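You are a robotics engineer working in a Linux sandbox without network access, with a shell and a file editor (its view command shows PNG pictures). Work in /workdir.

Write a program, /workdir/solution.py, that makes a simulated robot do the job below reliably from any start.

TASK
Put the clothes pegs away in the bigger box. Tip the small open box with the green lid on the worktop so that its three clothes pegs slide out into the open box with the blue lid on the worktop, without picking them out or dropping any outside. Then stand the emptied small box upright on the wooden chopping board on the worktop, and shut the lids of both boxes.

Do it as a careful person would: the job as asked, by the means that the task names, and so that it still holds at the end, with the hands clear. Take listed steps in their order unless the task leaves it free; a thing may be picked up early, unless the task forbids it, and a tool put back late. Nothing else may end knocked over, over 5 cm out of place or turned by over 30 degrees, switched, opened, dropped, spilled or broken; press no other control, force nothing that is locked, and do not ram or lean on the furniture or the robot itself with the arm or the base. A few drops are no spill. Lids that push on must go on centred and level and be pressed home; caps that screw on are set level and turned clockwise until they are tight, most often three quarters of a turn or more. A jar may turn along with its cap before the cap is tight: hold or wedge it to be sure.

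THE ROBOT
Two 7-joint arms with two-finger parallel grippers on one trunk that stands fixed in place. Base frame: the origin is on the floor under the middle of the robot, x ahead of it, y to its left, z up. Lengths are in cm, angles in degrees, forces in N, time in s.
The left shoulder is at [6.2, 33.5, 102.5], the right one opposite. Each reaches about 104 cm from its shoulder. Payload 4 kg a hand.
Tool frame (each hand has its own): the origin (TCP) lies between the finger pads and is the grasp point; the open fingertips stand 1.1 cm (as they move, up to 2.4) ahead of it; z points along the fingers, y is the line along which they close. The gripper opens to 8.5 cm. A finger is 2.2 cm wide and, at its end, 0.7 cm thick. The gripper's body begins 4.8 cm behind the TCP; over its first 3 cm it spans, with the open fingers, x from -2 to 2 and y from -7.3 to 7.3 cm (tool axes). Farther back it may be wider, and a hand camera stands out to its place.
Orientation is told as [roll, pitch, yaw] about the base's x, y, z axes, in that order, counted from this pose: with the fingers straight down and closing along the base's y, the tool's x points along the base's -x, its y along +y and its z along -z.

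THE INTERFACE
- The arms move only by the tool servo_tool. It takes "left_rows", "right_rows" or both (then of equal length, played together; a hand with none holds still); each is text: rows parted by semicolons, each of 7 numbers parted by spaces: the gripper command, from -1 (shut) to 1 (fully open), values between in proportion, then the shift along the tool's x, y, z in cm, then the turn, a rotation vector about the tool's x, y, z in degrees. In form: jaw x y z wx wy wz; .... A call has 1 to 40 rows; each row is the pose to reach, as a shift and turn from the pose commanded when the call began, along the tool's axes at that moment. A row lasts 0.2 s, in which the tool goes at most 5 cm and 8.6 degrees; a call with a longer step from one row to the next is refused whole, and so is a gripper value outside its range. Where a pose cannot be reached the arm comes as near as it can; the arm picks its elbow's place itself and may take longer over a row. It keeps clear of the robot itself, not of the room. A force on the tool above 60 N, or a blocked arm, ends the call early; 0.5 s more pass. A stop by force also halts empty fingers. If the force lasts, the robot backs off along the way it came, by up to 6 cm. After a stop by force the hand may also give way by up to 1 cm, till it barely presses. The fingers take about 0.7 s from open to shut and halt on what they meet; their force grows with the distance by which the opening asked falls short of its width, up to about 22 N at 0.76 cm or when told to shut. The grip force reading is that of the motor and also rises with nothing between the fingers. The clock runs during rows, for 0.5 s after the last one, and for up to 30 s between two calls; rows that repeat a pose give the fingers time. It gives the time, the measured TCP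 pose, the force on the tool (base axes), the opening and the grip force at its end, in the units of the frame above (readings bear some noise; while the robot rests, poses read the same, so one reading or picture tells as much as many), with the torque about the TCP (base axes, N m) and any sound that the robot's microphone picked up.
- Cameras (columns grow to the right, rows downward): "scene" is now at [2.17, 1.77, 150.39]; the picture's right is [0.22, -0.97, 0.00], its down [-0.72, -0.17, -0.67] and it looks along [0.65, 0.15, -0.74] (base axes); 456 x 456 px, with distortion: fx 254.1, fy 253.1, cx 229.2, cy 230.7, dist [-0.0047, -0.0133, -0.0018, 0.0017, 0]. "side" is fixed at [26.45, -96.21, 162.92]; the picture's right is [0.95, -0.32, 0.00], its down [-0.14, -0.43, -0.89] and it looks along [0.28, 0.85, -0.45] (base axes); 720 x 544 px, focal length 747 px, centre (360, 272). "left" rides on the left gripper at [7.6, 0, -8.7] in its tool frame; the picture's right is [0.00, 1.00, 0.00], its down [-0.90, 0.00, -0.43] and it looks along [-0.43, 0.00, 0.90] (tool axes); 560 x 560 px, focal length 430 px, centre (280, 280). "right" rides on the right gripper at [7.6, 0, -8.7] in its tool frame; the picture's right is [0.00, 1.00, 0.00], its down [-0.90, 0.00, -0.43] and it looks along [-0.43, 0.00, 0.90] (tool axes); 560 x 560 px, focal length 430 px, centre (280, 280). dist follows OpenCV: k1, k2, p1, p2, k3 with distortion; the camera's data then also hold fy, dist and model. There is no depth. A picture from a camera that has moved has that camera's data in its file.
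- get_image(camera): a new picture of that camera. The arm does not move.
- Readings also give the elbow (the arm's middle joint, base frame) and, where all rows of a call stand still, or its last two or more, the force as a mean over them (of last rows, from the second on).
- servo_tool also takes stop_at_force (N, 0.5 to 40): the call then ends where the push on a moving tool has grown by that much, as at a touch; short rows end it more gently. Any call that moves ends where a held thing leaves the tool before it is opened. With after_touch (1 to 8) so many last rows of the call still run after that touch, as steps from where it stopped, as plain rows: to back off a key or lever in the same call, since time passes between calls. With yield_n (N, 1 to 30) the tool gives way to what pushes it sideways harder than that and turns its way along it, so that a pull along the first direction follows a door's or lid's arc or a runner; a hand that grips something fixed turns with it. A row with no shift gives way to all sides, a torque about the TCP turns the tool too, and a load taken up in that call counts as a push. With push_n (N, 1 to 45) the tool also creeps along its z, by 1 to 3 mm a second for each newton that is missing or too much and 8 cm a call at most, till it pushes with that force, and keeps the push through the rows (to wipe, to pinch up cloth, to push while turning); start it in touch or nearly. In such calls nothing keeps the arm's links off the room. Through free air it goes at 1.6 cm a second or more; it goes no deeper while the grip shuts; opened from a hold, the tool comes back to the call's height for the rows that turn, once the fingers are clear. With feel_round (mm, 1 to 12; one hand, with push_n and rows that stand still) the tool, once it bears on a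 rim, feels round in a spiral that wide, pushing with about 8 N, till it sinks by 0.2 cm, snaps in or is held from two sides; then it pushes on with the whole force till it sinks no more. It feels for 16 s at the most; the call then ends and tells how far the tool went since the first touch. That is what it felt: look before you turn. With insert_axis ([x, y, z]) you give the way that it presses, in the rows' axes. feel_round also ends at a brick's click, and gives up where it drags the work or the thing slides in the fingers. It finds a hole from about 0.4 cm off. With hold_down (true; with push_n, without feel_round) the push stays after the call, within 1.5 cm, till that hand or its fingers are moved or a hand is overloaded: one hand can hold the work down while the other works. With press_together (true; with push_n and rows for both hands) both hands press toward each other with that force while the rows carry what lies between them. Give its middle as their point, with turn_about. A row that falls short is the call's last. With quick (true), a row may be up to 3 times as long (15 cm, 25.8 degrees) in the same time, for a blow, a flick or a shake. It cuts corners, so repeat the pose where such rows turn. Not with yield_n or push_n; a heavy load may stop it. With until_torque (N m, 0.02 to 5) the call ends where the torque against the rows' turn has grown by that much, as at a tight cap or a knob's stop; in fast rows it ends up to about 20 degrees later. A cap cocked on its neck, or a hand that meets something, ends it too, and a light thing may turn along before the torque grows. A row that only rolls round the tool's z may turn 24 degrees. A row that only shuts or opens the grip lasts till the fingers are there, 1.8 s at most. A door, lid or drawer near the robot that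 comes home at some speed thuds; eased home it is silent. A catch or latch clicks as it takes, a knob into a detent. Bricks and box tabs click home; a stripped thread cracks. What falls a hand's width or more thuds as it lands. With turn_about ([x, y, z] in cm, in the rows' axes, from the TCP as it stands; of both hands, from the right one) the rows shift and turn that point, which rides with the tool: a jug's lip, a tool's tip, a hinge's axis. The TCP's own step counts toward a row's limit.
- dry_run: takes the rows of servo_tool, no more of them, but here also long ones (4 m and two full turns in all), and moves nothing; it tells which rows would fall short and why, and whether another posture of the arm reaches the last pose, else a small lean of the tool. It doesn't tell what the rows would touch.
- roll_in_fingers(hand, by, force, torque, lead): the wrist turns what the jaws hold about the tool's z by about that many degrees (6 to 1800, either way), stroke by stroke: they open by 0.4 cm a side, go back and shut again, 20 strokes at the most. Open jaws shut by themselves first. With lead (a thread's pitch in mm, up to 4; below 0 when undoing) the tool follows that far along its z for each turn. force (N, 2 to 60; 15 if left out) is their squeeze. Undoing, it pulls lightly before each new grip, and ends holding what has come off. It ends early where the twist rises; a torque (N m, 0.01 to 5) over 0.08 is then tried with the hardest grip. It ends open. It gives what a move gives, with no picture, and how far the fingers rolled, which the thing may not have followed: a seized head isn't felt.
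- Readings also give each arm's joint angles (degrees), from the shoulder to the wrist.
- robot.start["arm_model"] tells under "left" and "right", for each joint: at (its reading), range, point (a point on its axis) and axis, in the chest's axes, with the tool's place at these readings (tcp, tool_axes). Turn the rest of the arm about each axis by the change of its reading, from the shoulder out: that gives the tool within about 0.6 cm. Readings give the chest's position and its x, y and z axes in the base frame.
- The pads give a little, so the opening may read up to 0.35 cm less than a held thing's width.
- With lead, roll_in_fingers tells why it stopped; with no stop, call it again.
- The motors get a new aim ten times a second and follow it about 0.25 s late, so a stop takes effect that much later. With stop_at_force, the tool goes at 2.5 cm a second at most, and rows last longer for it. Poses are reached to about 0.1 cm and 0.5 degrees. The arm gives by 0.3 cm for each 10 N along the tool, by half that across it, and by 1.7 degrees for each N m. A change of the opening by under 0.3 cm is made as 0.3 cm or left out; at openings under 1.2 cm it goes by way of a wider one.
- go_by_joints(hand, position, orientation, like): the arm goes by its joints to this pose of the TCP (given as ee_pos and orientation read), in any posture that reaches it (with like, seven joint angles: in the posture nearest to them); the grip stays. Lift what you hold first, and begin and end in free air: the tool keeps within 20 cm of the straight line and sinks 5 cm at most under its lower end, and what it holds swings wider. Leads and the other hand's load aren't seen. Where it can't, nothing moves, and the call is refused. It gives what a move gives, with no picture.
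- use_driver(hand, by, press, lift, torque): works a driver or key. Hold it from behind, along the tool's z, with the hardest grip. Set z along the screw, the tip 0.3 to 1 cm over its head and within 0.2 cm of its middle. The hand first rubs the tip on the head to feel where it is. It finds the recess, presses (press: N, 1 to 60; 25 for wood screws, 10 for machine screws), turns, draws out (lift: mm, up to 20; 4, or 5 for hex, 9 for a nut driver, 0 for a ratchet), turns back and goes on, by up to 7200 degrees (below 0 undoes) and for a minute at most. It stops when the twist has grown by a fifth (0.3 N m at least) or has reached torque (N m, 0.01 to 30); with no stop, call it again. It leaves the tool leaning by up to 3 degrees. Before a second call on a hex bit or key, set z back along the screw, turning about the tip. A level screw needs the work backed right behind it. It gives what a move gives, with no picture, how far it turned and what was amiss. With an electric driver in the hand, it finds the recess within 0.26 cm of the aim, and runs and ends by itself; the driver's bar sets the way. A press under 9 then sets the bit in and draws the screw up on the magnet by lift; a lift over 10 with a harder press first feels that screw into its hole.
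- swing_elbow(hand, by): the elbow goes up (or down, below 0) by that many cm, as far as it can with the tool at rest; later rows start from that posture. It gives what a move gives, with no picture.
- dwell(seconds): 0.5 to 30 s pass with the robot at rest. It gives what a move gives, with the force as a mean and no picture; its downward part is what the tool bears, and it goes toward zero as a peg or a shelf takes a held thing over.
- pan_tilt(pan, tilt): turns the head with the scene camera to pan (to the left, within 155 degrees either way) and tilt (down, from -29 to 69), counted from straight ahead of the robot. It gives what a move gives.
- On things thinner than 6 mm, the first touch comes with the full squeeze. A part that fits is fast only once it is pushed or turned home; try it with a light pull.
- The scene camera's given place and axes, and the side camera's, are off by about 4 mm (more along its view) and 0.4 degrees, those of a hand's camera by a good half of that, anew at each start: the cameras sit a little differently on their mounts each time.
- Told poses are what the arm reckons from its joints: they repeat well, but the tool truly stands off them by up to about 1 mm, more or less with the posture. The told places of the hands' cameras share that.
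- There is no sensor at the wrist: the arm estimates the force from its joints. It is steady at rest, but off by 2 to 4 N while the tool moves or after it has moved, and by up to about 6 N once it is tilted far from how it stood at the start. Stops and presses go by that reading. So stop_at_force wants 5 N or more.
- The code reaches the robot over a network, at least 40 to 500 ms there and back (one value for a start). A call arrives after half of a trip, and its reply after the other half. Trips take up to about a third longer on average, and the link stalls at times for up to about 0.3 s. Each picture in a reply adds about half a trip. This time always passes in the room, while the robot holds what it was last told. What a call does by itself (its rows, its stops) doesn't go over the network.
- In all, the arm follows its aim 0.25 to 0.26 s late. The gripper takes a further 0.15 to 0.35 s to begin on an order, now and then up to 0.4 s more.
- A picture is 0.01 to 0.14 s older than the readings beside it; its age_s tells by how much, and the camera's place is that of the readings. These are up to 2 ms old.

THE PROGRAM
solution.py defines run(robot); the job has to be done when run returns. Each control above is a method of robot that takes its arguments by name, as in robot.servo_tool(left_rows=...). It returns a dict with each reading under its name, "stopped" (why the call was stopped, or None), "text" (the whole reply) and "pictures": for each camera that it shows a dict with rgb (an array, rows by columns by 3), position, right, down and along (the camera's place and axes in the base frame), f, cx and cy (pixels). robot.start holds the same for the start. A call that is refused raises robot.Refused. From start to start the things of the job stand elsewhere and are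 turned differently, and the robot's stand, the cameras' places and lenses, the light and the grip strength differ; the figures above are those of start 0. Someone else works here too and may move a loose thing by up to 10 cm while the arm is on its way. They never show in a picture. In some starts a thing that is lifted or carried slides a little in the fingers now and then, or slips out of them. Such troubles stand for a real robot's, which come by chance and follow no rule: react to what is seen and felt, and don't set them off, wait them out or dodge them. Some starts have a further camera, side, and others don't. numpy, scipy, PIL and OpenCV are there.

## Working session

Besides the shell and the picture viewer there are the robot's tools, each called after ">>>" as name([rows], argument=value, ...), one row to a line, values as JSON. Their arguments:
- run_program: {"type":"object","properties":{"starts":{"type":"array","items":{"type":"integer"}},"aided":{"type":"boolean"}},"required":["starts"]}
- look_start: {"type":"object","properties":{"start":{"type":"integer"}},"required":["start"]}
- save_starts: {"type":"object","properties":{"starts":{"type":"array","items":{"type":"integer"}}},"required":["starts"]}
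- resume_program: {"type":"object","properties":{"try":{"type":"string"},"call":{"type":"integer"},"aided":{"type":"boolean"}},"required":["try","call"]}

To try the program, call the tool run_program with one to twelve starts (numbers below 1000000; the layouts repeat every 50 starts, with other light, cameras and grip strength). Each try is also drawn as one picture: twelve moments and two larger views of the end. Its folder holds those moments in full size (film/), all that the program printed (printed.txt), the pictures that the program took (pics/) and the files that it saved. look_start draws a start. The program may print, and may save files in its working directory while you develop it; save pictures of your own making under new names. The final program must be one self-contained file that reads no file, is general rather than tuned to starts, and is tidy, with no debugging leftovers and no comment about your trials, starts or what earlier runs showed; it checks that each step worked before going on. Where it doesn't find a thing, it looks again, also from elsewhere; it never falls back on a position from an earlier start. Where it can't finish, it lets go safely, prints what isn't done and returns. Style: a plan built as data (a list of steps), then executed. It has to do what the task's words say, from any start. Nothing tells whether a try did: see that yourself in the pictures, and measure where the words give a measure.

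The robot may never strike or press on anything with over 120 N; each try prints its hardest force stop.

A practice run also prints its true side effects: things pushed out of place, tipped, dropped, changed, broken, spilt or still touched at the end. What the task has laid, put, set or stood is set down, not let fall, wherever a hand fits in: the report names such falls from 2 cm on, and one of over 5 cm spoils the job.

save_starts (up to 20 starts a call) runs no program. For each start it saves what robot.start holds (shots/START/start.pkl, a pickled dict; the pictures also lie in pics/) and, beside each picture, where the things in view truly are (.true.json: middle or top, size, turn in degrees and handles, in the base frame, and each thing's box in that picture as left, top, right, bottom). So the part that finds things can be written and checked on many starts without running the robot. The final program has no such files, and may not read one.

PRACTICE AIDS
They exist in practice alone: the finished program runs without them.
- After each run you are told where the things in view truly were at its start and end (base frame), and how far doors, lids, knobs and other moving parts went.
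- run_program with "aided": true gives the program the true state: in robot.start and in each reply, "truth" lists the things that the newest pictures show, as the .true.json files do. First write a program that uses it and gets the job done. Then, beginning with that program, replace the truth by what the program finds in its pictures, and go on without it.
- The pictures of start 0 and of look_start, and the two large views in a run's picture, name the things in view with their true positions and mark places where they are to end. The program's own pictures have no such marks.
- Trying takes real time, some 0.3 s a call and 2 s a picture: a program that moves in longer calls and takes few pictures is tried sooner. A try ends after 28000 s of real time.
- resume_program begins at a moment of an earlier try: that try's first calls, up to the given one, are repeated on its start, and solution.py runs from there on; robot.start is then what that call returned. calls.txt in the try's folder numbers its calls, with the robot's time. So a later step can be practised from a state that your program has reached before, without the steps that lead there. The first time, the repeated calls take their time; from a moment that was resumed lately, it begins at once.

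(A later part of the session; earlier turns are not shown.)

```bash
cd /workdir; ls; wc -l src/*; cat src/a_base.py src/b_vision.py
```

```text
build.sh
cal.py
dbg.py
dbg2.py
dbg3.py
dev.py
dev.sh
dims.py
ds.py
ed.py
exp2.py
fc.py
fc2.py
geo.py
gset.py
kin.py
lg.sh
mall.sh
mine
mock.py
mont.py
ov.py
pegs.py
pics
pr.sh
prog.py
runs
shots
solution.py
src
st6.py
start0
summ.py
t1.py
t2.py
t3.py
t4.py
t5.py
t6.py
t7.py
t9.py
tab.py
tab2.py
tb.py
te.py
tf.py
tk.py
ts.py
tv.py
vis.py
wb.py
wrap.py
x1.py
  159 src/a_base.py
  310 src/b_vision.py
  270 src/c_robot.py
  254 src/d_plan.py
  600 src/e_job.py
 1593 total
"""Tip the clothes pegs into the lunch box, stand the small box on the board, shut both lids.

Lengths are in cm and angles in degrees. Poses are 4 x 4 matrices in the robot's base frame.
A box's frame lies at the middle of its underside, x along its length and y toward its hinge.
"""
import heapq
import itertools
import math
from dataclasses import dataclass, replace

import cv2
import numpy as np
from scipy.ndimage import map_coordinates
from scipy.optimize import least_squares
from scipy.spatial.distance import cdist
from scipy.spatial.transform import Rotation

HANDS = ('right', 'left')
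WORKTOP = 92.0
BOARD_SIZE = np.array([40.0, 30.0, 1.3])
BOARD_TOP = WORKTOP + BOARD_SIZE[2]
LID_OPEN = 115.0
LID_ANGLES = (0.0, 18.0, 36.0, 55.0, 75.0, 95.0, LID_OPEN)
LID_THICKNESS = 0.36
OPEN, SHUT = 1.0, -1.0


class Setback(Exception):
    """A step did not work out; it may be tried again after a new look."""


# ---------------------------------------------------------------- geometry

def shift(x=0.0, y=0.0, z=0.0):
    pose = np.eye(4)
    pose[:3, 3] = x, y, z
    return pose


def turn(axis, angle):
    """A turn about the x, y or z axis."""
    i, j = {'x': (1, 2), 'y': (2, 0), 'z': (0, 1)}[axis]
    pose = np.eye(4)
    pose[i, i] = pose[j, j] = math.cos(math.radians(angle))
    pose[j, i] = math.sin(math.radians(angle))
    pose[i, j] = -pose[j, i]
    return pose


def inverse(pose):
    return np.linalg.inv(pose)


def place(pose, points):
    return np.asarray(points, float) @ pose[:3, :3].T + pose[:3, 3]


def rotation_vector(pose):
    return np.degrees(cv2.Rodrigues(np.ascontiguousarray(pose[:3, :3]))[0].ravel())


def from_vectors(position, rotation=(0.0, 0.0, 0.0)):
    pose = shift(*position)
    pose[:3, :3] = cv2.Rodrigues(np.radians(np.asarray(rotation, float)))[0]
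    return pose


def gap(a, b):
    """The distance and the angle between two poses."""
    step = inverse(a) @ b
    return np.linalg.norm(step[:3, 3]), np.linalg.norm(rotation_vector(step))


def heading(pose):
    return math.degrees(math.atan2(pose[1, 0], pose[0, 0]))


def wrap(angle):
    return (angle + 180.0) % 360.0 - 180.0


def ramp(value, low, high):
    return np.clip((value - low) / (high - low), 0.0, 1.0)


def grid(*axes):
    return np.stack(np.meshgrid(*axes, indexing='ij'), -1).reshape(-1, len(axes)).astype(float)


def block_distance(points, half):
    """Signed distance from a block of these half sizes around the origin."""
    over = np.abs(points) - half
    return np.sqrt((np.maximum(over, 0.0) ** 2).sum(-1)) + np.minimum(over.max(-1), 0.0)


def between(poses, step=3.0, swing=7.0):
    """The poses, with more between them so that no step is longer than these limits."""
    dense = [poses[0]]
    for a, b in zip(poses, poses[1:]):
        move = inverse(a) @ b
        along, about = move[:3, 3], rotation_vector(move)
        count = max(1, math.ceil(max(np.linalg.norm(along) / step, np.linalg.norm(about) / swing)))
        dense += [a @ from_vectors(along * i / count, about * i / count) for i in range(1, count + 1)]
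    return dense


# ---------------------------------------------------------------- the things of the job

@dataclass(frozen=True)
class Box:
    name: str
    colour: str
    length: float
    width: float
    height: float
    pose: np.ndarray = None
    lid: float = LID_OPEN

    @property
    def position(self):
        return self.pose[:3, 3]

    def hinge(self, angle=None):
        """The lid's frame in the box's: x along the hinge, y across the lid, z out of its top."""
        angle = self.lid if angle is None else angle
        return shift(0, self.width / 2, self.height + 0.2) @ turn('z', 180) @ turn('x', angle) @ shift(z=0.12)

    def lid_outline(self):
        x, y, tab = self.length / 2 - 0.1, self.width - 0.1, 0.18 * self.length
        return np.array([(-x, 0.1), (x, 0.1), (x, y), (tab, y), (tab, y + 1.0),
                         (-tab, y + 1.0), (-tab, y), (-x, y)])

    def lid_points(self):
        return grid(np.linspace(-0.44, 0.44, 7) * self.length, np.linspace(0.09, 0.91, 5) * self.width, [0])

    def side_distance(self, points):
        """Signed distance from the box's outline seen from above, for points in its frame."""
        return block_distance(points[..., :2], np.array([self.length, self.width]) / 2 - 1.2) - 1.2

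    def body_distance(self, points):
        local = place(inverse(self.pose), points)
        side, z = self.side_distance(local), local[..., 2]
        wall = np.hypot(np.maximum(np.abs(side + 0.15) - 0.15, 0), np.maximum(z - self.height, 0))
        return np.minimum(wall, np.hypot(np.maximum(side, 0), np.maximum(z - 0.3, 0)))

    def lid_distance(self, points):
        local = place(inverse(self.pose @ self.hinge() @ shift(y=self.width / 2)), points)
        plate = block_distance(local, np.array([self.length, self.width, LID_THICKNESS]) / 2)
        tab = block_distance(local, np.array([0.18 * self.length, self.width / 2 + 0.9, LID_THICKNESS / 2]))
        return np.minimum(plate, tab)

    def distance(self, points):
        return np.minimum(self.body_distance(points), self.lid_distance(points))


SMALL_BOX = Box('small box', 'green', 11.0, 8.0, 4.5)
LUNCH_BOX = Box('lunch box', 'blue', 17.0, 12.0, 6.0)


# ---------------------------------------------------------------- seeing

class View:
    """A picture with its camera, and how much each pixel looks like each thing.

    Colours are judged against the worktop's tint, which takes out the camera's colour cast.
    The robot is given as spheres (x, y, z, radius); what it may hide speaks against nothing.
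    """

    def __init__(self, picture, robot, tint=None, sideways=None):
        self.axes = np.array([picture['right'], picture['down'], picture['along']], float)
        self.origin = np.array(picture['position'], float) + (sideways or 0.0) * self.axes[0]
        self.doubt = ([0.4, 0.4, 0.6], 0.007) if sideways is None else ([0.03, 0.2, 0.2], 0.003)
        self.focal = np.array([picture['f'], picture.get('fy', picture['f'])], float)
        self.centre = np.array([picture['cx'], picture['cy']], float) - 0.5
        self.dist = picture.get('dist')
        self.rgb = np.asarray(picture['rgb'], np.float32)
        self.size = np.array(self.rgb.shape[1::-1])
        log = np.log(cv2.GaussianBlur(self.rgb, (0, 0), 0.8) + 6.0)
        red, blue = log[..., 0] - log[..., 1], log[..., 2] - log[..., 1]
        if tint is None:
            worktop = grid(np.arange(45, 75), np.arange(-35, 15), [WORKTOP])
            worktop = worktop[self.project(worktop)[1]]
            tint = [np.median(self.read(c, worktop)[0]) for c in (red, blue)] if len(worktop) else [0.0, -0.2]
        self.tint = tint
        red, blue = red - tint[0], blue - tint[1]
        self.light = log.mean(-1)
        self.colour = {
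            'green': np.minimum(ramp(-red, 0.1, 0.22), ramp(-blue, -0.08, 0.1)),
            'blue': ramp(blue - red, 0.2, 0.38),
            'wood': np.minimum(ramp(red, 0.12, 0.22), ramp(-blue, 0.03, 0.15)) * ramp(-red, -0.9, -0.7),
            'peg': ramp(np.maximum(np.abs(blue - red), red), 0.85, 1.0),
        }
        self.hidden = self.silhouette(robot)
        bare = (1 - ramp(blue - red, 0.03, 0.11)) * ramp(self.light, 3.2, 3.7)
        in_front = np.maximum(self.hidden, np.maximum(self.colour['green'], self.colour['blue']))
        # Greys and blacks say little against a colour, as they may be glare or shade. Greys speak for a milky wall.
        against = (0.15 + 0.85 * bare) * (1 - in_front)
        self.evidence = {name: match - (1 - match) * against for name, match in self.colour.items()}
        self.evidence['wall'] = (ramp(self.light, 3.2, 3.7) - 2 * bare) * (1 - in_front)

    def silhouette(self, spheres):
        mask = np.zeros(self.rgb.shape[:2], np.float32)
        local = (spheres[:, :3] - self.origin) @ self.axes.T
        for (x, y, depth), radius in zip(local, 1.2 * spheres[:, 3] + 0.5):
            if depth > radius:
                scale = self.focal[0] / depth
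                cv2.circle(mask, np.int32(self.centre + scale * np.array([x, y])).tolist(), int(scale * radius), 1.0, -1)
        return mask

    def rays(self, colour):
        """The directions in which the largest patches of a colour are seen."""
        _, _, stats, centres = cv2.connectedComponentsWithStats((self.colour[colour] > 0.5).astype(np.uint8))
        largest = [i for i in np.argsort(-stats[1:, cv2.CC_STAT_AREA])[:5] + 1 if stats[i, cv2.CC_STAT_AREA] > 40]
        return np.c_[(centres[largest] - self.centre) / self.focal, np.ones(len(largest))] @ self.axes

    def project(self, points):
        """The pixels of points, and whether each lies in the picture."""
        local = (points - self.origin) @ self.axes.T
        flat = local[..., :2] / np.maximum(local[..., 2:], 0.1)
        inside = (local[..., 2] > 1.0) & (np.abs(flat).max(-1) < 1.3)
        if self.dist is not None:
            k1, k2, p1, p2, k3 = self.dist
            x, y = np.moveaxis(np.clip(flat, -1.3, 1.3), -1, 0)
            r = x * x + y * y
            gain = 1 + r * (k1 + r * (k2 + r * k3))
            flat = np.stack([x * gain + 2 * p1 * x * y + p2 * (r + 2 * x * x),
                             y * gain + 2 * p2 * x * y + p1 * (r + 2 * y * y)], -1)
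        pixels = flat * self.focal + self.centre
        return pixels, inside & (pixels >= 0).all(-1) & (pixels <= self.size - 1).all(-1)

    def read(self, image, points):
        """An image's values at points in the room (0 out of view), and which are in view."""
        pixels, inside = self.project(points)
        index = np.rint(pixels * inside[..., None]).astype(int)
        return image[index[..., 1], index[..., 0]] * inside, inside


def sample(image, pixels):
    return map_coordinates(image, [pixels[..., 1], pixels[..., 0]], order=1, mode='nearest')


def finger_offsets(view, tool):
    """How far a hand's camera sits to the right of its told place, by the open fingertips."""
    offsets = np.arange(-24, 24.1, 0.5)
    errors = []
    for side in (-1, 1):
        edge = place(tool, grid(np.linspace(-0.7, 0.3, 9), [4.25 * side], [0.9]))
        inward = view.project(edge)[0][:, None] - side * offsets[:, None] * [1, 0]
        light = sample(view.light, inward)
        rise = light[:, 4:] - light[:, :-4] - 0.5 * (light[:, :-4] - light.min(1)[:, None])
        errors.append(offsets[2:-2][rise.argmax(1)] * ((edge - view.origin) @ view.axes[2]) / view.focal[0])
    left, right = errors
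    return list((right - left)[np.abs(left + right) < 0.7] / 2)


def at_spots(spots, points):
    """Points of a thing's frame in the room, with the thing at each (x, y, z, yaw)."""
    cos, sin = np.cos(np.radians(spots[:, 3:])), np.sin(np.radians(spots[:, 3:]))
    x, y, z = np.transpose(points)
    return np.stack([cos * x - sin * y, sin * x + cos * y, 0 * cos + z], -1) + spots[:, None, :3]


def facing_share(view, middle, normal):
    """How squarely a view looks at flat patches."""
    ray = middle - view.origin
    return np.abs((ray * normal).sum(-1)) / np.linalg.norm(ray, axis=-1) + 0.05


def box_scores(views, box, spots):
    """How well the box fits the views at each spot: its lid's colour on the lid and not around it, and its walls."""
    hinge, size = box.hinge(), np.array([box.length, box.width, 0])
    beside = np.vstack([grid([-0.66, 0.66], [0.25, 0.6, 0.95], [0]), grid([-0.35, 0.35], [-0.2, 1.25], [0])]) * size
    walls = grid([-0.45, -0.15, 0.15, 0.45], [-0.45, 0, 0.45], [0]) * size + [0, 0, box.height / 2]
    lid, beside, walls = (at_spots(spots, points) for points in (place(hinge, box.lid_points()), place(hinge, beside), walls))
    normals = at_spots(spots, [hinge[:3, 2]])[:, 0] - spots[:, :3]
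    return sum(facing_share(view, lid.mean(1), normals)
               * (view.read(view.evidence[box.colour], lid)[0].mean(1) - 0.7 * view.read(view.colour[box.colour], beside)[0].mean(1))
               + 0.12 * view.read(view.evidence['wall'], walls)[0].mean(1) for view in views)


def best_spot(score, spots, step, swing, keep=8):
    """The spot that scores best, climbing in ever finer steps from the best few."""
    around = grid([-1, 0, 1], [-1, 0, 1], [0], [-1, 0, 1]) * [step, step, 0, swing]
    values = score(spots)
    spots = spots[np.argsort(-values)[:keep]]
    for scale in (1.0, 1.0, 0.6, 2.0, 1.5, 1.0, 0.6, 0.6, 0.4, 0.4, 0.25, 0.25, 0.12, 0.12):
        trials = spots[:, None] + around * scale
        values = score(trials.reshape(-1, 4)).reshape(len(spots), -1)
        spots, values = trials[np.arange(len(spots)), values.argmax(1)], values.max(1)
    return spots[values.argmax()], values.max()


def spot_pose(spot):
    return shift(*spot[:3]) @ turn('z', spot[3])


def coverage(views, colour, points):
    """The largest share of these points that one of the views shows in this colour."""
    return max(view.read(view.colour[colour], points)[0].mean() for view in views)


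def lid_edges(view, box, reach):
    """Points of the lid's outline (lid frame), with the pixels and normals of the edges seen there."""
    lid = box.pose @ box.hinge()
    eye = place(inverse(lid), view.origin)
    corners = box.lid_outline()
    points, ahead = [], []
    for a, b in zip(corners, np.roll(corners, -1, 0)):
        length = np.linalg.norm(b - a)
        along = (b - a) / length
        shows_rim = (eye[:2] - a) @ [along[1], -along[0]] > 0
        face = np.sign(eye[2]) * LID_THICKNESS / 2 * (-1 if shows_rim else 1)
        for distance in np.arange(0.5, length - 0.4, 0.4):
            points.append([*(a + along * distance), face])
            ahead.append([*along, 0])
    points = np.array(points)
    pixels, inside = view.project(place(lid, points))
    tangent = view.project(place(lid, points + 0.1 * np.array(ahead)))[0] - pixels
    normals = np.sign(eye[2]) * tangent[:, ::-1] * [-1, 1] / (np.linalg.norm(tangent, axis=1)[:, None] + 1e-9)
    span = max(3.0, reach * view.focal[0] / np.linalg.norm(eye))
    offsets = np.arange(-span - 2, span + 2.01, 0.5)
    lines = pixels[:, None] + offsets[:, None] * normals[:, None]
    match = sample(view.colour[box.colour], lines)
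    index = np.cumsum(match - 0.5, 1).argmax(1)
    found = pixels + offsets[index, None] * normals
    across = found[:, None] + np.arange(-3.25, 3.3, 0.5)[:, None] * normals[:, None]
    match = sample(view.colour[box.colour], across)
    colours = np.stack([sample(view.rgb[..., c], across) for c in range(3)], -1)
    contrast = colours[:, :2].mean(1) - colours[:, -2:].mean(1)
    share = ((colours - colours[:, -2:].mean(1)[:, None]) * contrast[:, None]).sum(-1)
    share = np.clip(share / ((contrast ** 2).sum(-1)[:, None] + 1e-9), 0, 1)
    found += (0.5 * share.sum(1) - 3.5)[:, None] * normals
    good = (inside & (np.abs(offsets[index]) <= span) & (match[:, 2] > 0.5) & (match[:, -2] < 0.5)
            & (sample(view.hidden, across[:, -1]) < 0.5) & (found > 4).all(1) & (found < view.size - 5).all(1))
    return points[good], found[good], normals[good]


@dataclass
class Fit:
    box: Box
    support: float
    shown: float
    missing: float

    @property
    def sound(self):
        return self.support > 15 and self.missing < 0.22 * self.shown


def fit_lid(views, box, moved, spreads, reaches=(1.5, 0.8, 0.4)):
    """Lay the lid's outline on its edges in the views.

    moved(values) gives the box changed by values of about the size of spreads. Each view may be
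    a little out of line. Returns the box, the number of edge points that agree with it, and how
    much of the lid, summed over the views, shows in its colour and how much is plainly missing.
    """
    count = len(spreads)
    slack = [view.doubt[0] + view.doubt[1] * np.linalg.norm(view.origin - box.position) for view in views]
    scale = np.concatenate([spreads, *slack])
    values = np.zeros(len(scale))
    for reach in reaches:
        edges = [lid_edges(view, moved(values[:count] * scale[:count]), reach) for view in views]

        def errors(trial):
            sized = trial * scale
            changed = moved(sized[:count])
            lid = changed.pose @ changed.hinge()
            return np.concatenate([
                ((view.project(place(lid, points) + offset @ view.axes)[0] - found) * normals).sum(1)
                for view, offset, (points, found, normals) in zip(views, sized[count:].reshape(-1, 3), edges)])

        def softened(trial):
            error = errors(trial)
            return np.r_[np.sign(error) * np.sqrt(np.log1p(error ** 2)), trial]

        values = least_squares(softened, values, max_nfev=25).x
    box = moved(values[:count] * scale[:count])
    lid, shown, missing = box.pose @ box.hinge(), 0.0, 0.0
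    for view, offset in zip(views, (values * scale)[count:].reshape(-1, 3)):
        evidence = view.read(view.evidence[box.colour], place(lid, box.lid_points()) + offset @ view.axes)[0]
        share = facing_share(view, lid[:3, 3], lid[:3, 2])
        shown += share * np.maximum(evidence, 0).mean()
        missing += share * (evidence < -0.5).mean()
    return Fit(box, np.exp(-errors(values) ** 2).sum() - 0.5 * values @ values, shown, missing)


def fit_standing(views, box, spread, lid_spread):
    def moved(v):
        return replace(box, pose=shift(*v[:2]) @ box.pose @ turn('z', v[2]), lid=box.lid + v[3])
    return fit_lid(views, box, moved, [spread, spread, 5 * spread, lid_spread])


def surprise(known, spots, lid):
    """What speaks against a box being so far from how it was last known."""
    if known.pose is None:
        return 0.0
    return (0.15 * ramp(np.abs(wrap(spots[:, 3] - heading(known.pose))), 40, 120) + 0.1 * ramp(abs(lid - known.lid), 10, 40)
            + 0.1 * ramp(np.linalg.norm(spots[:, :3] - known.position, axis=1), 11, 20))


def box_fits(views, box, levels, angles, room):
    """Fits of the box, standing anywhere in the front of the worktop, to the patches of its lid's colour."""
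    rays = [(view.origin, ray) for view in views for ray in view.rays(box.colour) if ray[2] < -0.05]
    rough = []
    for level, angle in itertools.product(levels, angles if rays else ()):
        trial, yaws = replace(box, lid=angle), grid([0], [0], [level], np.arange(0, 360, 12))
        middles = at_spots(yaws, place(trial.hinge(), [(0, box.width / 2, 0)]))[:, 0]
        spots = np.vstack([yaws + np.c_[origin[:2] + ray[:2] * (middles[0, 2] - origin[2]) / ray[2] - middles[:, :2], 0 * yaws[:, 2:]]
                           for origin, ray in rays])

        def score(spots, trial=trial):
            return box_scores(views, trial, spots) - surprise(box, spots, trial.lid) - 9 * ~room.bears(spots[:, :3])

        spot, value = best_spot(score, spots, 2.5, 12.0)
        rough.append((value, replace(trial, pose=spot_pose(spot))))
    rough.sort(key=lambda entry: -entry[0])
    return [fit_standing(views, trial, 3.0, 1.0 if len(angles) == 1 else 10.0) for value, trial in rough[:3] if value > 0]


def find_box(views, box, levels, angles, room):
    """The box as the views show it, or None. If it has a pose, it is taken to be there unless it looks otherwise."""
    def merit(fit):
        spot = np.array([[*fit.box.position, heading(fit.box.pose)]])
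        score = fit.shown - fit.missing + box_scores(views, fit.box, spot) - 3 * surprise(box, spot, fit.box.lid)
        return fit.support + 50 * score[0]

    fits = [(merit(fit), fit) for fit in box_fits(views, box, levels, angles, room) if fit.sound]
    if box.pose is not None:
        fit = fit_standing(views, box, 0.4, 1.0 if len(angles) == 1 else 4.0)
        fits += [(1.15 * merit(fit) + 10, fit)] if fit.sound else []
    best = max(fits, key=lambda entry: entry[0])[1] if fits else None
    return best.box if best and best.shown > 0.2 else None


def peg_share(views, box):
    """The largest share of a box's floor that a view shows in a peg's strong colour."""
    floor = grid(np.linspace(-1, 1, 40) * (box.length / 2 - 0.7), np.linspace(-1, 1, 30) * (box.width / 2 - 0.6), [1.0])
    return coverage(views, 'peg', place(box.pose, floor))


def find_edge(views):
    """The x of the worktop's front edge: the last sharp line, going in, that runs across the views."""
    xs, ys = np.arange(24, 52, 0.25), np.arange(-35, 16, 1.0)
    lines = []
    for view in views:
        light, inside = view.read(view.light, grid(xs, ys, [WORKTOP]).reshape(len(xs), len(ys), 3))
        inside = inside.all(0)
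        if inside.sum() >= 15:
            change = np.abs(np.median((light[3:] - light[:-3])[:, inside], axis=1))
            lines += list(xs[1:-2][change > 0.1][-1:])
    return float(np.median(lines)) if lines else None


def find_board(views, known=None):
    """The board's pose, or None. It is taken to be where it was known unless it looks otherwise."""
    points = grid(np.linspace(-0.47, 0.47, 13), np.linspace(-0.46, 0.46, 10), [1]) * BOARD_SIZE
    beside = np.vstack([grid([-0.55, 0.55], np.linspace(-0.4, 0.4, 5), [0.5]),
                        grid(np.linspace(-0.4, 0.4, 6), [-0.57, 0.57], [0.5])]) * BOARD_SIZE

    def score(spots):
        return sum(view.read(view.evidence['wood'], at_spots(spots, points))[0].mean(1)
                   - 0.5 * view.read(view.colour['wood'], at_spots(spots, beside))[0].mean(1) for view in views)

    spot, value = best_spot(score, grid(np.arange(35, 90, 5), np.arange(-60, 70, 5), [WORKTOP], np.arange(0, 180, 15)), 5.0, 15.0)
    unmoved = known is not None and score(np.array([[*known[:3, 3], heading(known)]]))[0] > 0.9 * value
    pose = known if unmoved else spot_pose(spot)
    return pose if value > 0.5 and coverage(views, 'wood', place(pose, points)) > 0.25 else None
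```

```bash
cd /workdir; cat src/c_robot.py src/d_plan.py
```

```text
# ---------------------------------------------------------------- shapes and the room

POINT_AHEAD = np.array([[0, 0, 1, 0], [0, -1, 0, 0], [1, 0, 0, 0], [0, 0, 0, 1]], float)
POINT_DOWN = np.diag([-1.0, 1.0, -1.0, 1.0])


def pointing(position, yaw, pitch, roll=0.0):
    """A tool pose that points along yaw and down by pitch, with the camera on top."""
    return shift(*position) @ turn('z', yaw) @ turn('y', pitch) @ turn('x', roll) @ POINT_AHEAD


def rod(a, b, radius, spacing=1.3):
    """A row of spheres (x, y, z, radius) from a to b."""
    count = math.ceil(np.linalg.norm(np.subtract(a, b)) / spacing) + 1
    return np.c_[np.linspace(a, b, count), np.full(count, radius)]


def moved_shape(pose, shape):
    return np.c_[place(pose, shape[:, :3]), shape[:, 3]]


def hand_shape(jaw):
    """The hand as spheres in its tool frame."""
    parts = [rod((0, 0, -10.5), (0, 0, -31), 4.1, 2.6), rod((0, -1.5, -7), (0, 1.5, -7), 2.4, 3),
             rod((6.2, -3, -15.4), (6.2, 3, -15.4), 2.1, 2), rod((8.1, 0, -9.7), (4, 0, -11.6), 2.0, 2)]
    parts += [rod((-4.0, y, -9), (-4.0, y, -11), 1.3, 2) for y in (-1, 1)]
    share = (jaw + 1) / 2
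    joints = (share * np.array([(4.75, 0.6), (4.9, -2.4), (6.5, -3.4), (6.4, -8.2)])
              + (1 - share) * np.array([(0.35, 1.9), (0.7, -1.4), (2.3, -2.2), (5.6, -6.2)]))
    for x, side, (link, radius) in itertools.product((-0.65, 0.65), (-1, 1), enumerate((0.5, 0.8, 0.9))):
        (y0, z0), (y1, z1) = joints[link:link + 2]
        parts.append(rod((x, side * y0, z0), (x, side * y1, z1), radius, 1.6))
    return np.vstack(parts)


SLIM_HAND = hand_shape(OPEN)[::3]
LINK_SPHERES = 18
LOW_ELBOW = WORKTOP + 22


def box_shape(box):
    """A box with its lid as spheres in its own frame."""
    x, y = box.length / 2 - 0.4, box.width / 2 - 0.4
    loops = [[(-x, -y, z), (x, -y, z), (x, y, z), (-x, y, z)] for z in (0.5, box.height - 0.4)]
    loops.append(place(box.hinge(), np.c_[box.lid_outline(), np.zeros(8)]))
    return np.vstack([rod(loop[i - 1], loop[i], 0.35, 2.0)[1:] for loop in loops for i in range(len(loop))])


# Blocks to keep out of, as corners; x counts from the worktop's front edge.
FURNITURE = np.array([
    [(-2, -200, 0), (200, 200, WORKTOP)],       # worktop
    [(24.5, -200, 136.5), (200, 200, 300)],     # wall cupboards
    [(20.5, -200, 145), (200, 200, 156)],       # their handles
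    [(17, -78, 117), (28, -50, 140)],           # hanging towel
    [(66, -200, 0), (200, 200, 300)],           # wall
], float)
BACK_ROW = np.array([
    [(41, -51, 0), (60, -26, 105)],             # mug
    [(49, -14, 0), (60, 6, 101)],               # fruit
    [(43, 7, 0), (70, 40, 119)],                # kettle
    [(58, -80, 0), (70, 40, 135)],              # bottle, tap and socket
], float)
# The robot's own stand, mast and head, and the bounds of the room that it has, in the base frame.
STAND = np.array([
    [(-30, -60, 0), (20, 60, 92)],
    [(-6, -4, 0), (4, 4, 143)],
    [(-7, -8, 143), (7, 8, 162)],
    [(-200, -200, 0), (-25, 200, 300)],
    [(-200, -200, 0), (200, -88, 300)],
    [(-200, 88, 0), (200, 200, 300)],
], float)


def blocks_distance(points, blocks):
    return np.min([block_distance(points - (low + high) / 2, (high - low) / 2) for low, high in blocks], 0)


@dataclass
class Room:
    """What the arms have to keep clear of. Distances have the safety margins taken off."""
    edge: float
    board: np.ndarray = None
    small: Box = None
    lunch: Box = None

    def back_distance(self, points):
        return blocks_distance(points - [self.edge, 0, 0], BACK_ROW)

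    def distance(self, points):
        distance = np.minimum(blocks_distance(points - [self.edge, 0, 0], FURNITURE), blocks_distance(points, STAND))
        if self.board is not None:
            half = BOARD_SIZE * [0.5, 0.5, 1] + [1, 1, 0]
            distance = np.minimum(distance, block_distance(place(inverse(self.board), points), half))
        for box in (self.small, self.lunch):
            if box is not None:
                distance = np.minimum(distance, box.distance(points) - 0.6)
        return distance

    def clearance(self, shape, poses):
        """The least gap between a shape at these poses and the room."""
        points = np.stack([place(pose, shape[:, :3]) for pose in poses])
        return (self.distance(points) - shape[:, 3]).min()

    def crowding(self, shape, poses):
        """How deep a shape at these poses gets into the back of the worktop, where other things stand."""
        points = np.stack([place(pose, shape[:, :3]) for pose in poses])
        return max(0.0, (shape[:, 3] - self.back_distance(points)).max())

    def bears(self, points):
        """Whether a box could stand at each point: on the board, or on the worktop before its back row."""
        over_board = block_distance(place(inverse(self.board), points)[:, :2], BOARD_SIZE[:2] / 2)
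        on_worktop = (over_board > -2) & (np.abs(points[:, 0] - self.edge - 26) < 27)
        return np.where(points[:, 2] > WORKTOP + 0.5, over_board < 2, on_worktop)

    def on_board(self, box, margin):
        corners = place(inverse(self.board) @ box.pose, grid([-0.5, 0.5], [-0.5, 0.5], [0]) * [box.length, box.width, 0])
        return bool((np.abs(corners[:, :2]) < BOARD_SIZE[:2] / 2 - margin).all())


# ---------------------------------------------------------------- the arms

class Arm:
    """One arm: its kinematics, its readings and the calls that move it."""

    def __init__(self, robot, readings, name):
        self.robot, self.readings, self.name = robot, readings, name
        self.outward = 1 if name == 'left' else -1
        self.clicks = 0
        self.jaw = float(np.clip(self.width / 4.25 - 1, SHUT, OPEN))
        model = readings['arm_model'][name]
        chest = shift(*readings['chest position'])
        chest[:3, :3] = np.transpose(readings['chest axes'])
        self.rest = np.array(model['at'], float)
        self.low, self.high = np.array(model['range'], float).T
        self.points = place(chest, model['point'])
        self.axes = np.array(model['axis']) @ chest[:3, :3].T
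        self.axes /= np.linalg.norm(self.axes, axis=1)[:, None]
        self.skews = np.cross(np.eye(3), self.axes[:, None])
        self.tool = shift(*model['tcp'])
        self.tool[:3, :3] = Rotation.from_matrix(np.transpose(model['tool_axes'])).as_matrix()
        self.tool = chest @ self.tool

    @property
    def pose(self):
        pose = shift(*self.readings[self.name + '_ee_pos'])
        pose[:3, :3] = Rotation.from_euler('xyz', self.readings[self.name + '_orientation'], degrees=True).as_matrix()
        return pose @ POINT_DOWN

    @property
    def joints(self):
        return np.array(self.readings[self.name + '_joint angles'], float)

    @property
    def width(self):
        return self.readings[self.name + '_width']

    @property
    def elbow_height(self):
        return self.readings[self.name + '_elbow'][2]

    def chain(self, joints):
        """The tool's pose, and a point on and the direction of each joint's axis."""
        angle = np.radians(joints - self.rest)[:, None, None]
        links = np.tile(np.eye(4), (7, 1, 1))
        links[:, :3, :3] += np.sin(angle) * self.skews + (1 - np.cos(angle)) * (self.skews @ self.skews)
        links[:, :3, 3] = self.points - np.einsum('nij,nj->ni', links[:, :3, :3], self.points)
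        for i in range(1, 7):
            links[i] = links[i - 1] @ links[i]
        points = np.einsum('nij,nj->ni', links[:, :3, :3], self.points) + links[:, :3, 3]
        return links[-1] @ self.tool, points, np.einsum('nij,nj->ni', links[:, :3, :3], self.axes)

    def shape(self, joints, hand=None):
        """The upper arm and forearm, and the hand if its shape is given, as spheres in the room."""
        tool, points, _ = self.chain(joints)
        shares = np.linspace(0.2, 1, LINK_SPHERES // 2)[:, None]
        links = np.vstack([points[a] + shares * (points[b] - points[a]) for a, b in ((1, 3), (3, 5))])
        links = np.c_[links, np.repeat([6.5, 5.4], len(shares))]
        return links if hand is None else np.vstack([links, moved_shape(tool, hand)])

    def solve(self, pose, joints, fixed=None, rounds=12):
        """Joint angles near the given ones that put the tool at the pose, limits aside; or None."""
        for _ in range(rounds):
            tool, points, axes = self.chain(joints)
            error = np.r_[pose[:3, 3] - tool[:3, 3], 30 * np.radians(rotation_vector(pose[:3, :3] @ tool[:3, :3].T))]
            if error @ error < 0.01:
                return joints
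            lever = tool[:3, 3] - points
            rates = np.hstack([axes[:, [1, 2, 0]] * lever[:, [2, 0, 1]] - axes[:, [2, 0, 1]] * lever[:, [1, 2, 0]], 30 * axes])
            if fixed is not None:
                rates[fixed] = 0.0
            change = np.degrees(rates @ np.linalg.solve(rates.T @ rates + 2 * np.eye(6), error))
            joints = joints + change * min(1.0, 25 / np.abs(change).max())
        return None

    def slack(self, joints):
        return np.minimum(joints - self.low, self.high - joints).min()

    def postures(self, pose):
        """Elbow-up postures for a pose, with the elbow more or less far out and the wrist either way."""
        for swing in (0, -25, -50, -75, 25):
            joints = self.solve(pose, np.array([10.0, 35, swing, 95, -90, -60, 0]), fixed=2, rounds=40)
            if joints is not None:
                flipped = self.solve(pose, joints * [1, 1, 1, 1, 1, -1, 1] + [0, 0, 0, 0, 180, 0, 180])
                yield from (wrap(q) for q in (joints, flipped) if q is not None and self.slack(wrap(q)) > 6)

    def track(self, poses, joints):
        """The postures in which the arm would follow the poses, or None if it could not."""
        path, least = [], min(5.0, self.slack(joints) - 1)
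        for pose in between(poses, 4.0, 10.0):
            solved = self.solve(pose, joints)
            if solved is None or self.slack(solved) < least or np.abs(solved - joints).max() > 32:
                return None
            joints = solved
            path.append(joints)

    def servo(self, steps, **options):
        rows = ';'.join(' '.join(f'{value:.3f}' for value in (self.jaw, *step[:3, 3], *rotation_vector(step)))
                        for step in steps)
        reply = self.robot.servo_tool(**{self.name + '_rows': rows}, **options)
        self.readings.update(reply)
        self.clicks += any('heard' in line and 'click' in line for line in reply['text'].splitlines())
        return reply

    def follow(self, poses, step=3.0, swing=7.0, force=None):
        """Move through the poses. With force, stop at a touch and tell whether there was one.

        With its wrist nearly straight the arm may drop its elbow, so it then goes bit by bit and lifts it again.
        """
        rows = between([self.pose, *poses], step, swing)[1:]
        path = self.track([self.pose, *poses], self.joints)
        wary = force is None and (path is None or np.abs(path[:, 5]).min() < 25)
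        count = 6 if wary else 40
        options = {} if force is None else {'stop_at_force': force}
        for first in range(0, len(rows), count):
            origin, part, elbow = inverse(self.pose), rows[first:first + count], self.elbow_height
            stopped = self.servo([origin @ row for row in part], **options)['stopped']
            if stopped and force is not None:
                return True
            distance, angle = gap(self.pose, part[-1])
            if wary and self.elbow_height < min(LOW_ELBOW, elbow - 3):
                self.readings.update(self.robot.swing_elbow(hand=self.name, by=LOW_ELBOW + 8 - self.elbow_height))
            if stopped or distance > 1.2 or angle > 4.0:
                raise Setback(f'the {self.name} arm stopped short ({stopped or "out of reach"})')
        return False

    def retrace(self, poses, **pace):
        """Go back through the poses, from the nearest one to the first."""
        nearest = int(np.argmin([np.dot(gap(self.pose, pose), (1, 0.2)) for pose in poses]))
        self.follow(poses[nearest::-1], **pace)

    def grip(self, jaw):
        self.jaw = jaw
        self.servo([np.eye(4)] * 3)

    def swing(self, postures):
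        """Go through the postures by the joints, in hops short enough to keep to the checked way."""
        for goal in postures:
            start = self.joints
            count = math.ceil(np.max(np.abs(goal - start) / [35, 35, 45, 45, 70, 45, 120]))
            for hop in range(1, count + 1):
                joints = start + (goal - start) * hop / count
                pose = self.chain(joints)[0]
                angles = Rotation.from_matrix((pose @ POINT_DOWN)[:3, :3]).as_euler('xyz', degrees=True)
                self.readings.update(self.robot.go_by_joints(
                    hand=self.name, position=pose[:3, 3].tolist(), orientation=angles.tolist(), like=joints.tolist()))
                if self.readings['stopped']:
                    raise Setback(f'the {self.name} arm was stopped ({self.readings["stopped"]})')


# ---------------------------------------------------------------- ways of doing each thing

LIP = np.array([0.0, -SMALL_BOX.width / 2, SMALL_BOX.height])
POUR_ROLLS = (0, 30, 55, 75, 90, 100, 110, 120, 130)
END_APPROACH = ((-5.1, 8), (-5.1, 1.2), (0, 0))
SIDESTEPS = ((0, 0), (0, 4), (-4, 0), (0, -4), (-4, 4), (-4, -4), (4, 0), (-7, 0), (0, 7), (0, -7))
DETOURS = ((0, 0, 0.5), (0, -14, 0.9), (0, 14, 0.9), (8, 0, 0.1), (-8, -16, 0.9), (-8, 16, 0.9), (0, 0, 1.0))
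LID_HANDOVER = 35.0
AJAR = -0.3
PINCH_WIDTHS = (0.08, 1.0)


@dataclass
class Way:
    """One way for a hand to do a thing: the tool poses that it would go through."""
    cost: float
    poses: list
    hands: tuple = HANDS
    detail: object = None

    def __lt__(self, other):
        return self.cost < other.cost


def facing(side):
    """Turns the small box so that its lid is on the hand's left (side 1) or right (side -1)."""
    return turn('z', 90 - 90 * side)


def end_grip(side):
    """The tool's pose in the small box's frame when the fingers span the box from one end."""
    return facing(side) @ pointing((-3.35, 0, 2.1), 0, 23)


def end_approach(box, side):
    """Tool poses that lead to the end grip: a high one, one to look from, and the grip itself."""
    start, tool = box.pose @ facing(side), end_grip(1)
    return [start @ shift(x, 0, z) @ tool for x, z in END_APPROACH]


def loaded_shape(box, grip, jaw=OPEN):
    """The hand with the box in it, in the tool frame; grip is the tool's pose in the box's frame."""
    return np.vstack([hand_shape(jaw), moved_shape(inverse(grip), box_shape(box))])


def clear_way(stops, gaps, patience):
    """A short way from the first posture to the second by way of others, or None.

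    gaps(postures) tells the room to spare, which may be less than 3 cm only where it is so at an end.
    """
    spare = gaps(stops)
    margins = np.minimum(3.0, spare - 0.3)
    usable = [1, *np.flatnonzero(spare[2:] > 1.5) + 2]
    weighted = stops * [1, 1, 0.6, 1, 0.5, 0.7, 0.25]
    lengths = cdist(weighted, weighted) + 10
    queue, reached = [(0.0, 0.0, [0])], set()
    while queue and patience:
        _, length, way = heapq.heappop(queue)
        last = way[-1]
        if last in reached:
            continue
        if last:
            patience -= 1
            line = np.linspace(*stops[way[-2:]], 3 + int(lengths[way[-2], last] / 5))
            needed = np.linspace(*margins[way[-2:]], len(line))
            if (gaps(line[2::4]) < needed[2::4]).any() or (gaps(line) < needed).any():
                continue
        if last == 1:
            return list(stops[way[1:]])
        reached.add(last)
        for stop in usable:
            so_far = length + lengths[last, stop]
            heapq.heappush(queue, (so_far + 1.5 * lengths[stop, 1] * (stop != 1), so_far, [*way, stop]))
    return None


def way_out(room, shape, start):
    """Poses that bring a held thing from under whatever hangs over it."""
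    for x, y in SIDESTEPS:
        poses = [start, shift(z=2) @ start, shift(x, y, 2) @ start] if x or y else [start]
        rise = between([shift(z=1) @ poses[-1], shift(z=14) @ poses[-1]], 1.5)
        if room.clearance(shape, between(poses, 1.0)[1:] + rise) > -0.1 and room.clearance(shape, rise[2:]) > 0.5:
            return poses
    return [start]


def carry_routes(room, shape, start, goal, pivot, spin=None):
    """Clear ways up, across and down for a held thing that only turns about the vertical.

    Each is as low as it can be. A detour shifts the way's middle and tells the share of the turn made by then.
    """
    out = way_out(room, shape, start)
    floor = min(start[2, 3], goal[2, 3])
    start, goal = out[-1] @ pivot, goal @ pivot
    spin = heading(goal @ inverse(start)) if spin is None else spin
    for x, y, early in DETOURS:
        across = []
        for share in np.linspace(0, 1, 5):
            pose = turn('z', np.interp(share, (0, 0.5, 1), (0, early, 1)) * spin) @ start
            pose[:3, 3] = (1 - share) * start[:3, 3] + share * goal[:3, 3] + (1 - abs(2 * share - 1)) * np.array([x, y, 0])
            across.append(pose @ inverse(pivot))
        for lift in (3, 5, 7, 9, 12, 15, 18, 21, 24):
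            raised = [shift(z=max(0.0, floor + lift - pose[2, 3])) @ pose for pose in across]
            dense = between(raised, 2.5, 10)
            if room.clearance(shape[::4], dense[::3]) > 0.9 and room.clearance(shape, dense) > 0.9:
                ends = between([across[0], raised[0]], 1.5)[1:] + between([raised[-1], across[-1]], 1.5)[:-1]
                if room.clearance(shape, ends) > -0.1:
                    yield [*out[1:], *raised, across[-1]]
                break


def tipped(side, yaw, slope, roll):
    """The small box's pose with its lip at the origin, rolled over the lip, its far end sloping down."""
    return (turn('z', yaw) @ turn('y', slope * min(1.0, roll / 55)) @ turn('x', side * roll)
            @ facing(side) @ shift(*-LIP))


def lowest_lip(lunch, shape, poses, places):
    """How low the lip can sink over each place, for each of these poses of the shape about the lip."""
    points = np.stack([place(pose, shape[:, :3]) for pose in poses])[None] + places[:, None, None]
    height = np.full(points.shape[:2], 30.0)
    for _ in range(9):
        raised = points + height[..., None, None] * [0, 0, 1]
        room = np.minimum(lunch.distance(raised), raised[..., 2] - WORKTOP) - shape[:, 3]
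        height -= np.minimum(1.15 * (room.min(-1) - 1.0), 12.0)
    return height


def pours(room, small, side, grip, rolls=POUR_ROLLS):
    """Ways to tip the small box over the lunch box: low, and with the pegs landing far from its walls."""
    lunch = room.lunch
    shape = loaded_shape(small, grip)
    places = place(lunch.pose, grid(np.arange(-5, 5.1, 0.5), np.arange(-4, 4.1, 0.5), [0]))
    ways = []
    for yaw, slope in itertools.product(range(-90, 91, 10), (4, 12, 22)):
        landing = place(turn('z', yaw), grid([-2.5 + 0.1 * slope, 5.5 + 0.13 * slope], [-0.5 * side, -5.5 * side], [0]))
        margin = -lunch.side_distance(place(inverse(lunch.pose), places[:, None] + landing)).max(1) - 0.3
        good = np.argsort(-margin)[:32:2]
        good = good[margin[good] > 0.6]
        if not len(good):
            continue
        tools = [tipped(side, yaw, slope, roll) @ grip for roll in rolls]
        height = lowest_lip(lunch, shape[::2], [tools[5], tools[-1]], places[good]).max(1)
        best = good[np.argmin(np.maximum(height, 8) - 2.5 * margin[good])]
        heights = np.maximum(lowest_lip(lunch, shape, tools, places[best][None])[0], 6.5)
        heights = np.maximum.accumulate(heights[::-1])[::-1]
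        poses = [shift(*places[best]) @ shift(z=z) @ tool for z, tool in zip(heights, tools)]
        if replace(room, small=None).clearance(shape, between(poses, 2.0, 10)) > 0:
            ways.append(Way(max(heights[5], 8) - 2.5 * margin[best] + 0.06 * slope + 0.01 * abs(yaw)
                            + 0.7 * room.crowding(shape, poses), poses, detail=(side, yaw, slope, round(float(margin[best]), 1))))
    return sorted(ways)


def rim_grips(box):
    """The tool's poses in a box's frame when the fingers pinch one of its free walls from above."""
    x, y, z = box.length / 2 - 0.14, box.width / 2 - 0.14, box.height + 0.5
    return [pointing(position, yaw, 90) for position, yaw in
            (((0, -y, z), 0), ((0, -y, z), 180), ((-x, -0.7, z), -90), ((x, -0.7, z), -90))]


def rim_moves(room, goal):
    """Ways to move the small box by its rim to another pose."""
    small, rest = room.small, replace(room, small=None)
    spin = wrap(heading(goal) - heading(small.pose))
    for grip, turned in itertools.product(rim_grips(small), (spin, spin - math.copysign(360, spin))):
        start, end = small.pose @ grip, goal @ grip
        above = [shift(z=z) @ pose for z in (0, 3, 6) for pose in (start, end)]
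        if abs(turned) > 230 or rest.clearance(hand_shape(AJAR), above) < 0:
            continue
        routes = carry_routes(rest, loaded_shape(small, grip, AJAR), start, end, inverse(grip), turned)
        for route in itertools.islice(routes, 2):
            yield Way(0.01 * abs(turned) + 0.2 * abs(grip[0, 3]), [above[-2], start, *route, above[-1]], detail=grip)


def free_stands(room, side, yaw):
    """Poses on the worktop, the nearest first, where the small box has room for the end grip."""
    rest, shape = replace(room, small=None), loaded_shape(room.small, end_grip(side))
    spots = grid(room.edge + np.arange(11, 30, 3), np.arange(-24, 25, 3), [WORKTOP])
    for spot in spots[np.argsort(np.linalg.norm(spots - room.small.position, axis=1))]:
        box = replace(room.small, pose=shift(*spot) @ turn('z', yaw) @ facing(side))
        if replace(rest, board=None).distance(box.position + [0, 0, 9]) < 6:
            continue
        poses = [shift(0, y, 0.5) @ pose for pose in end_approach(box, side) for y in (-1.5, 1.5)]
        if rest.clearance(shape, poses) > 0.3 and not rest.crowding(shape, poses):
            yield box.pose


def board_stands(room, small, side):
    """Poses for the small box on the board with what they cost, the middle of the board first."""
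    stands = []
    for x, y, yaw in grid([0, -3, -6, 3], [0, -3, -6, -9, 3], range(-45, 76, 15)):
        pose = shift(*room.board[:2, 3], BOARD_TOP) @ shift(x, y) @ turn('z', yaw) @ facing(side)
        if room.on_board(replace(small, pose=pose), 2.0):
            stands.append((0.6 * math.hypot(x, y) + 0.02 * abs(yaw - 15), pose))
    return sorted(stands, key=lambda stand: stand[0])


def lid_pinch(box, end, slant):
    """Tool poses that pinch a lid's corner from one end of the box and turn the lid most of the way."""
    corner = shift(end * (box.length / 2 - 1.5), box.width - 1.3, 0)
    tool = corner @ turn('y', 90 - 90 * -end) @ turn('z', -slant) @ turn('x', -90) @ POINT_AHEAD
    arc = [box.pose @ box.hinge(angle) @ tool for angle in np.linspace(box.lid, LID_HANDOVER, 12)]
    return [arc[0] @ shift(z=-9), *arc, arc[-1] @ shift(z=-6)]


def lid_pinches(room):
    rest, shape = replace(room, small=None), hand_shape(AJAR)
    for end, slant in itertools.product((-1, 1), (20, 30, 45, 60, 75)):
        poses = lid_pinch(room.small, end, slant)
        if rest.clearance(shape, poses) > 0.5:
            yield Way(0.02 * slant + room.crowding(shape, poses), poses, detail=(end, slant))


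def lid_push(box, attitude):
    """Tool poses in which the shut fingertips lead a lid down, and the lid's angle at each.

    The side of the fingers takes the lid by its edge until the lid has come round under their tips.
    """
    hinge = box.pose @ box.hinge(0) @ shift(z=-0.12)
    turned = inverse(hinge) @ attitude
    turned[:3, 3] = 0
    wrist = math.degrees(math.atan2(-turned[2, 2], -turned[1, 2]))
    angles = [box.lid + 12, *np.linspace(box.lid + 4, 0, 2 + int(box.lid / 7))]
    poses = []
    for angle, spare in zip(angles, [0.7] + [0] * len(angles)):
        _, back, out = turn('x', min(angle, wrist))[:3, :3].T
        edge = place(turn('x', angle), (0, box.width + 0.9, 0.3))
        depth = 1.0 + 1.4 * ramp(wrist - angle, 0, 30)
        tip = edge - depth * back + (spare + np.abs(out @ turned[:3, :3]) @ [1.1, 0.7, 0.5]) * out
        poses.append(hinge @ shift(*tip) @ turned @ shift(z=-1.9))
    return poses, np.minimum(angles, box.lid), wrist


def lid_pushes(room, box):
    shape = hand_shape(SHUT)
    knuckles = shape[shape[:, 2] < -0.9]
    rest = replace(room, **{'small' if box.colour == SMALL_BOX.colour else 'lunch': None})
    for yaw, pitch, roll in grid(range(-75, 76, 15), (32, 40, 50, 62, 76), (0, -35, 35, -70, 70)):
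        attitude = pointing((0, 0, 0), yaw, pitch, roll)
        poses, angles, wrist = lid_push(box, attitude)
        if wrist < min(box.lid + 12, 36):
            continue
        entry = shift(z=max(2.0, 0.3 * box.width - 0.03 * wrist)) @ poses[0] @ shift(z=-5)
        path = [entry, *poses, shift(z=4) @ poses[-1] @ shift(z=-3)]
        if rest.clearance(shape, path[::3]) < 0.5:
            continue
        spare = min((replace(box, lid=angle).distance(place(pose, knuckles[:, :3])) - knuckles[:, 3]).min()
                    for pose, angle in list(zip(poses, angles))[1::2])
        if spare > 0.0:
            yield Way(0.12 * max(0, min(box.lid, 88) - wrist) + 0.04 * max(0, wrist - 115) + 0.01 * abs(roll)
                      + 0.03 * max(0, 60 - pitch) + 3 * max(0, 0.7 - spare) + room.crowding(shape, path[::3]),
                      path, detail=attitude)
```

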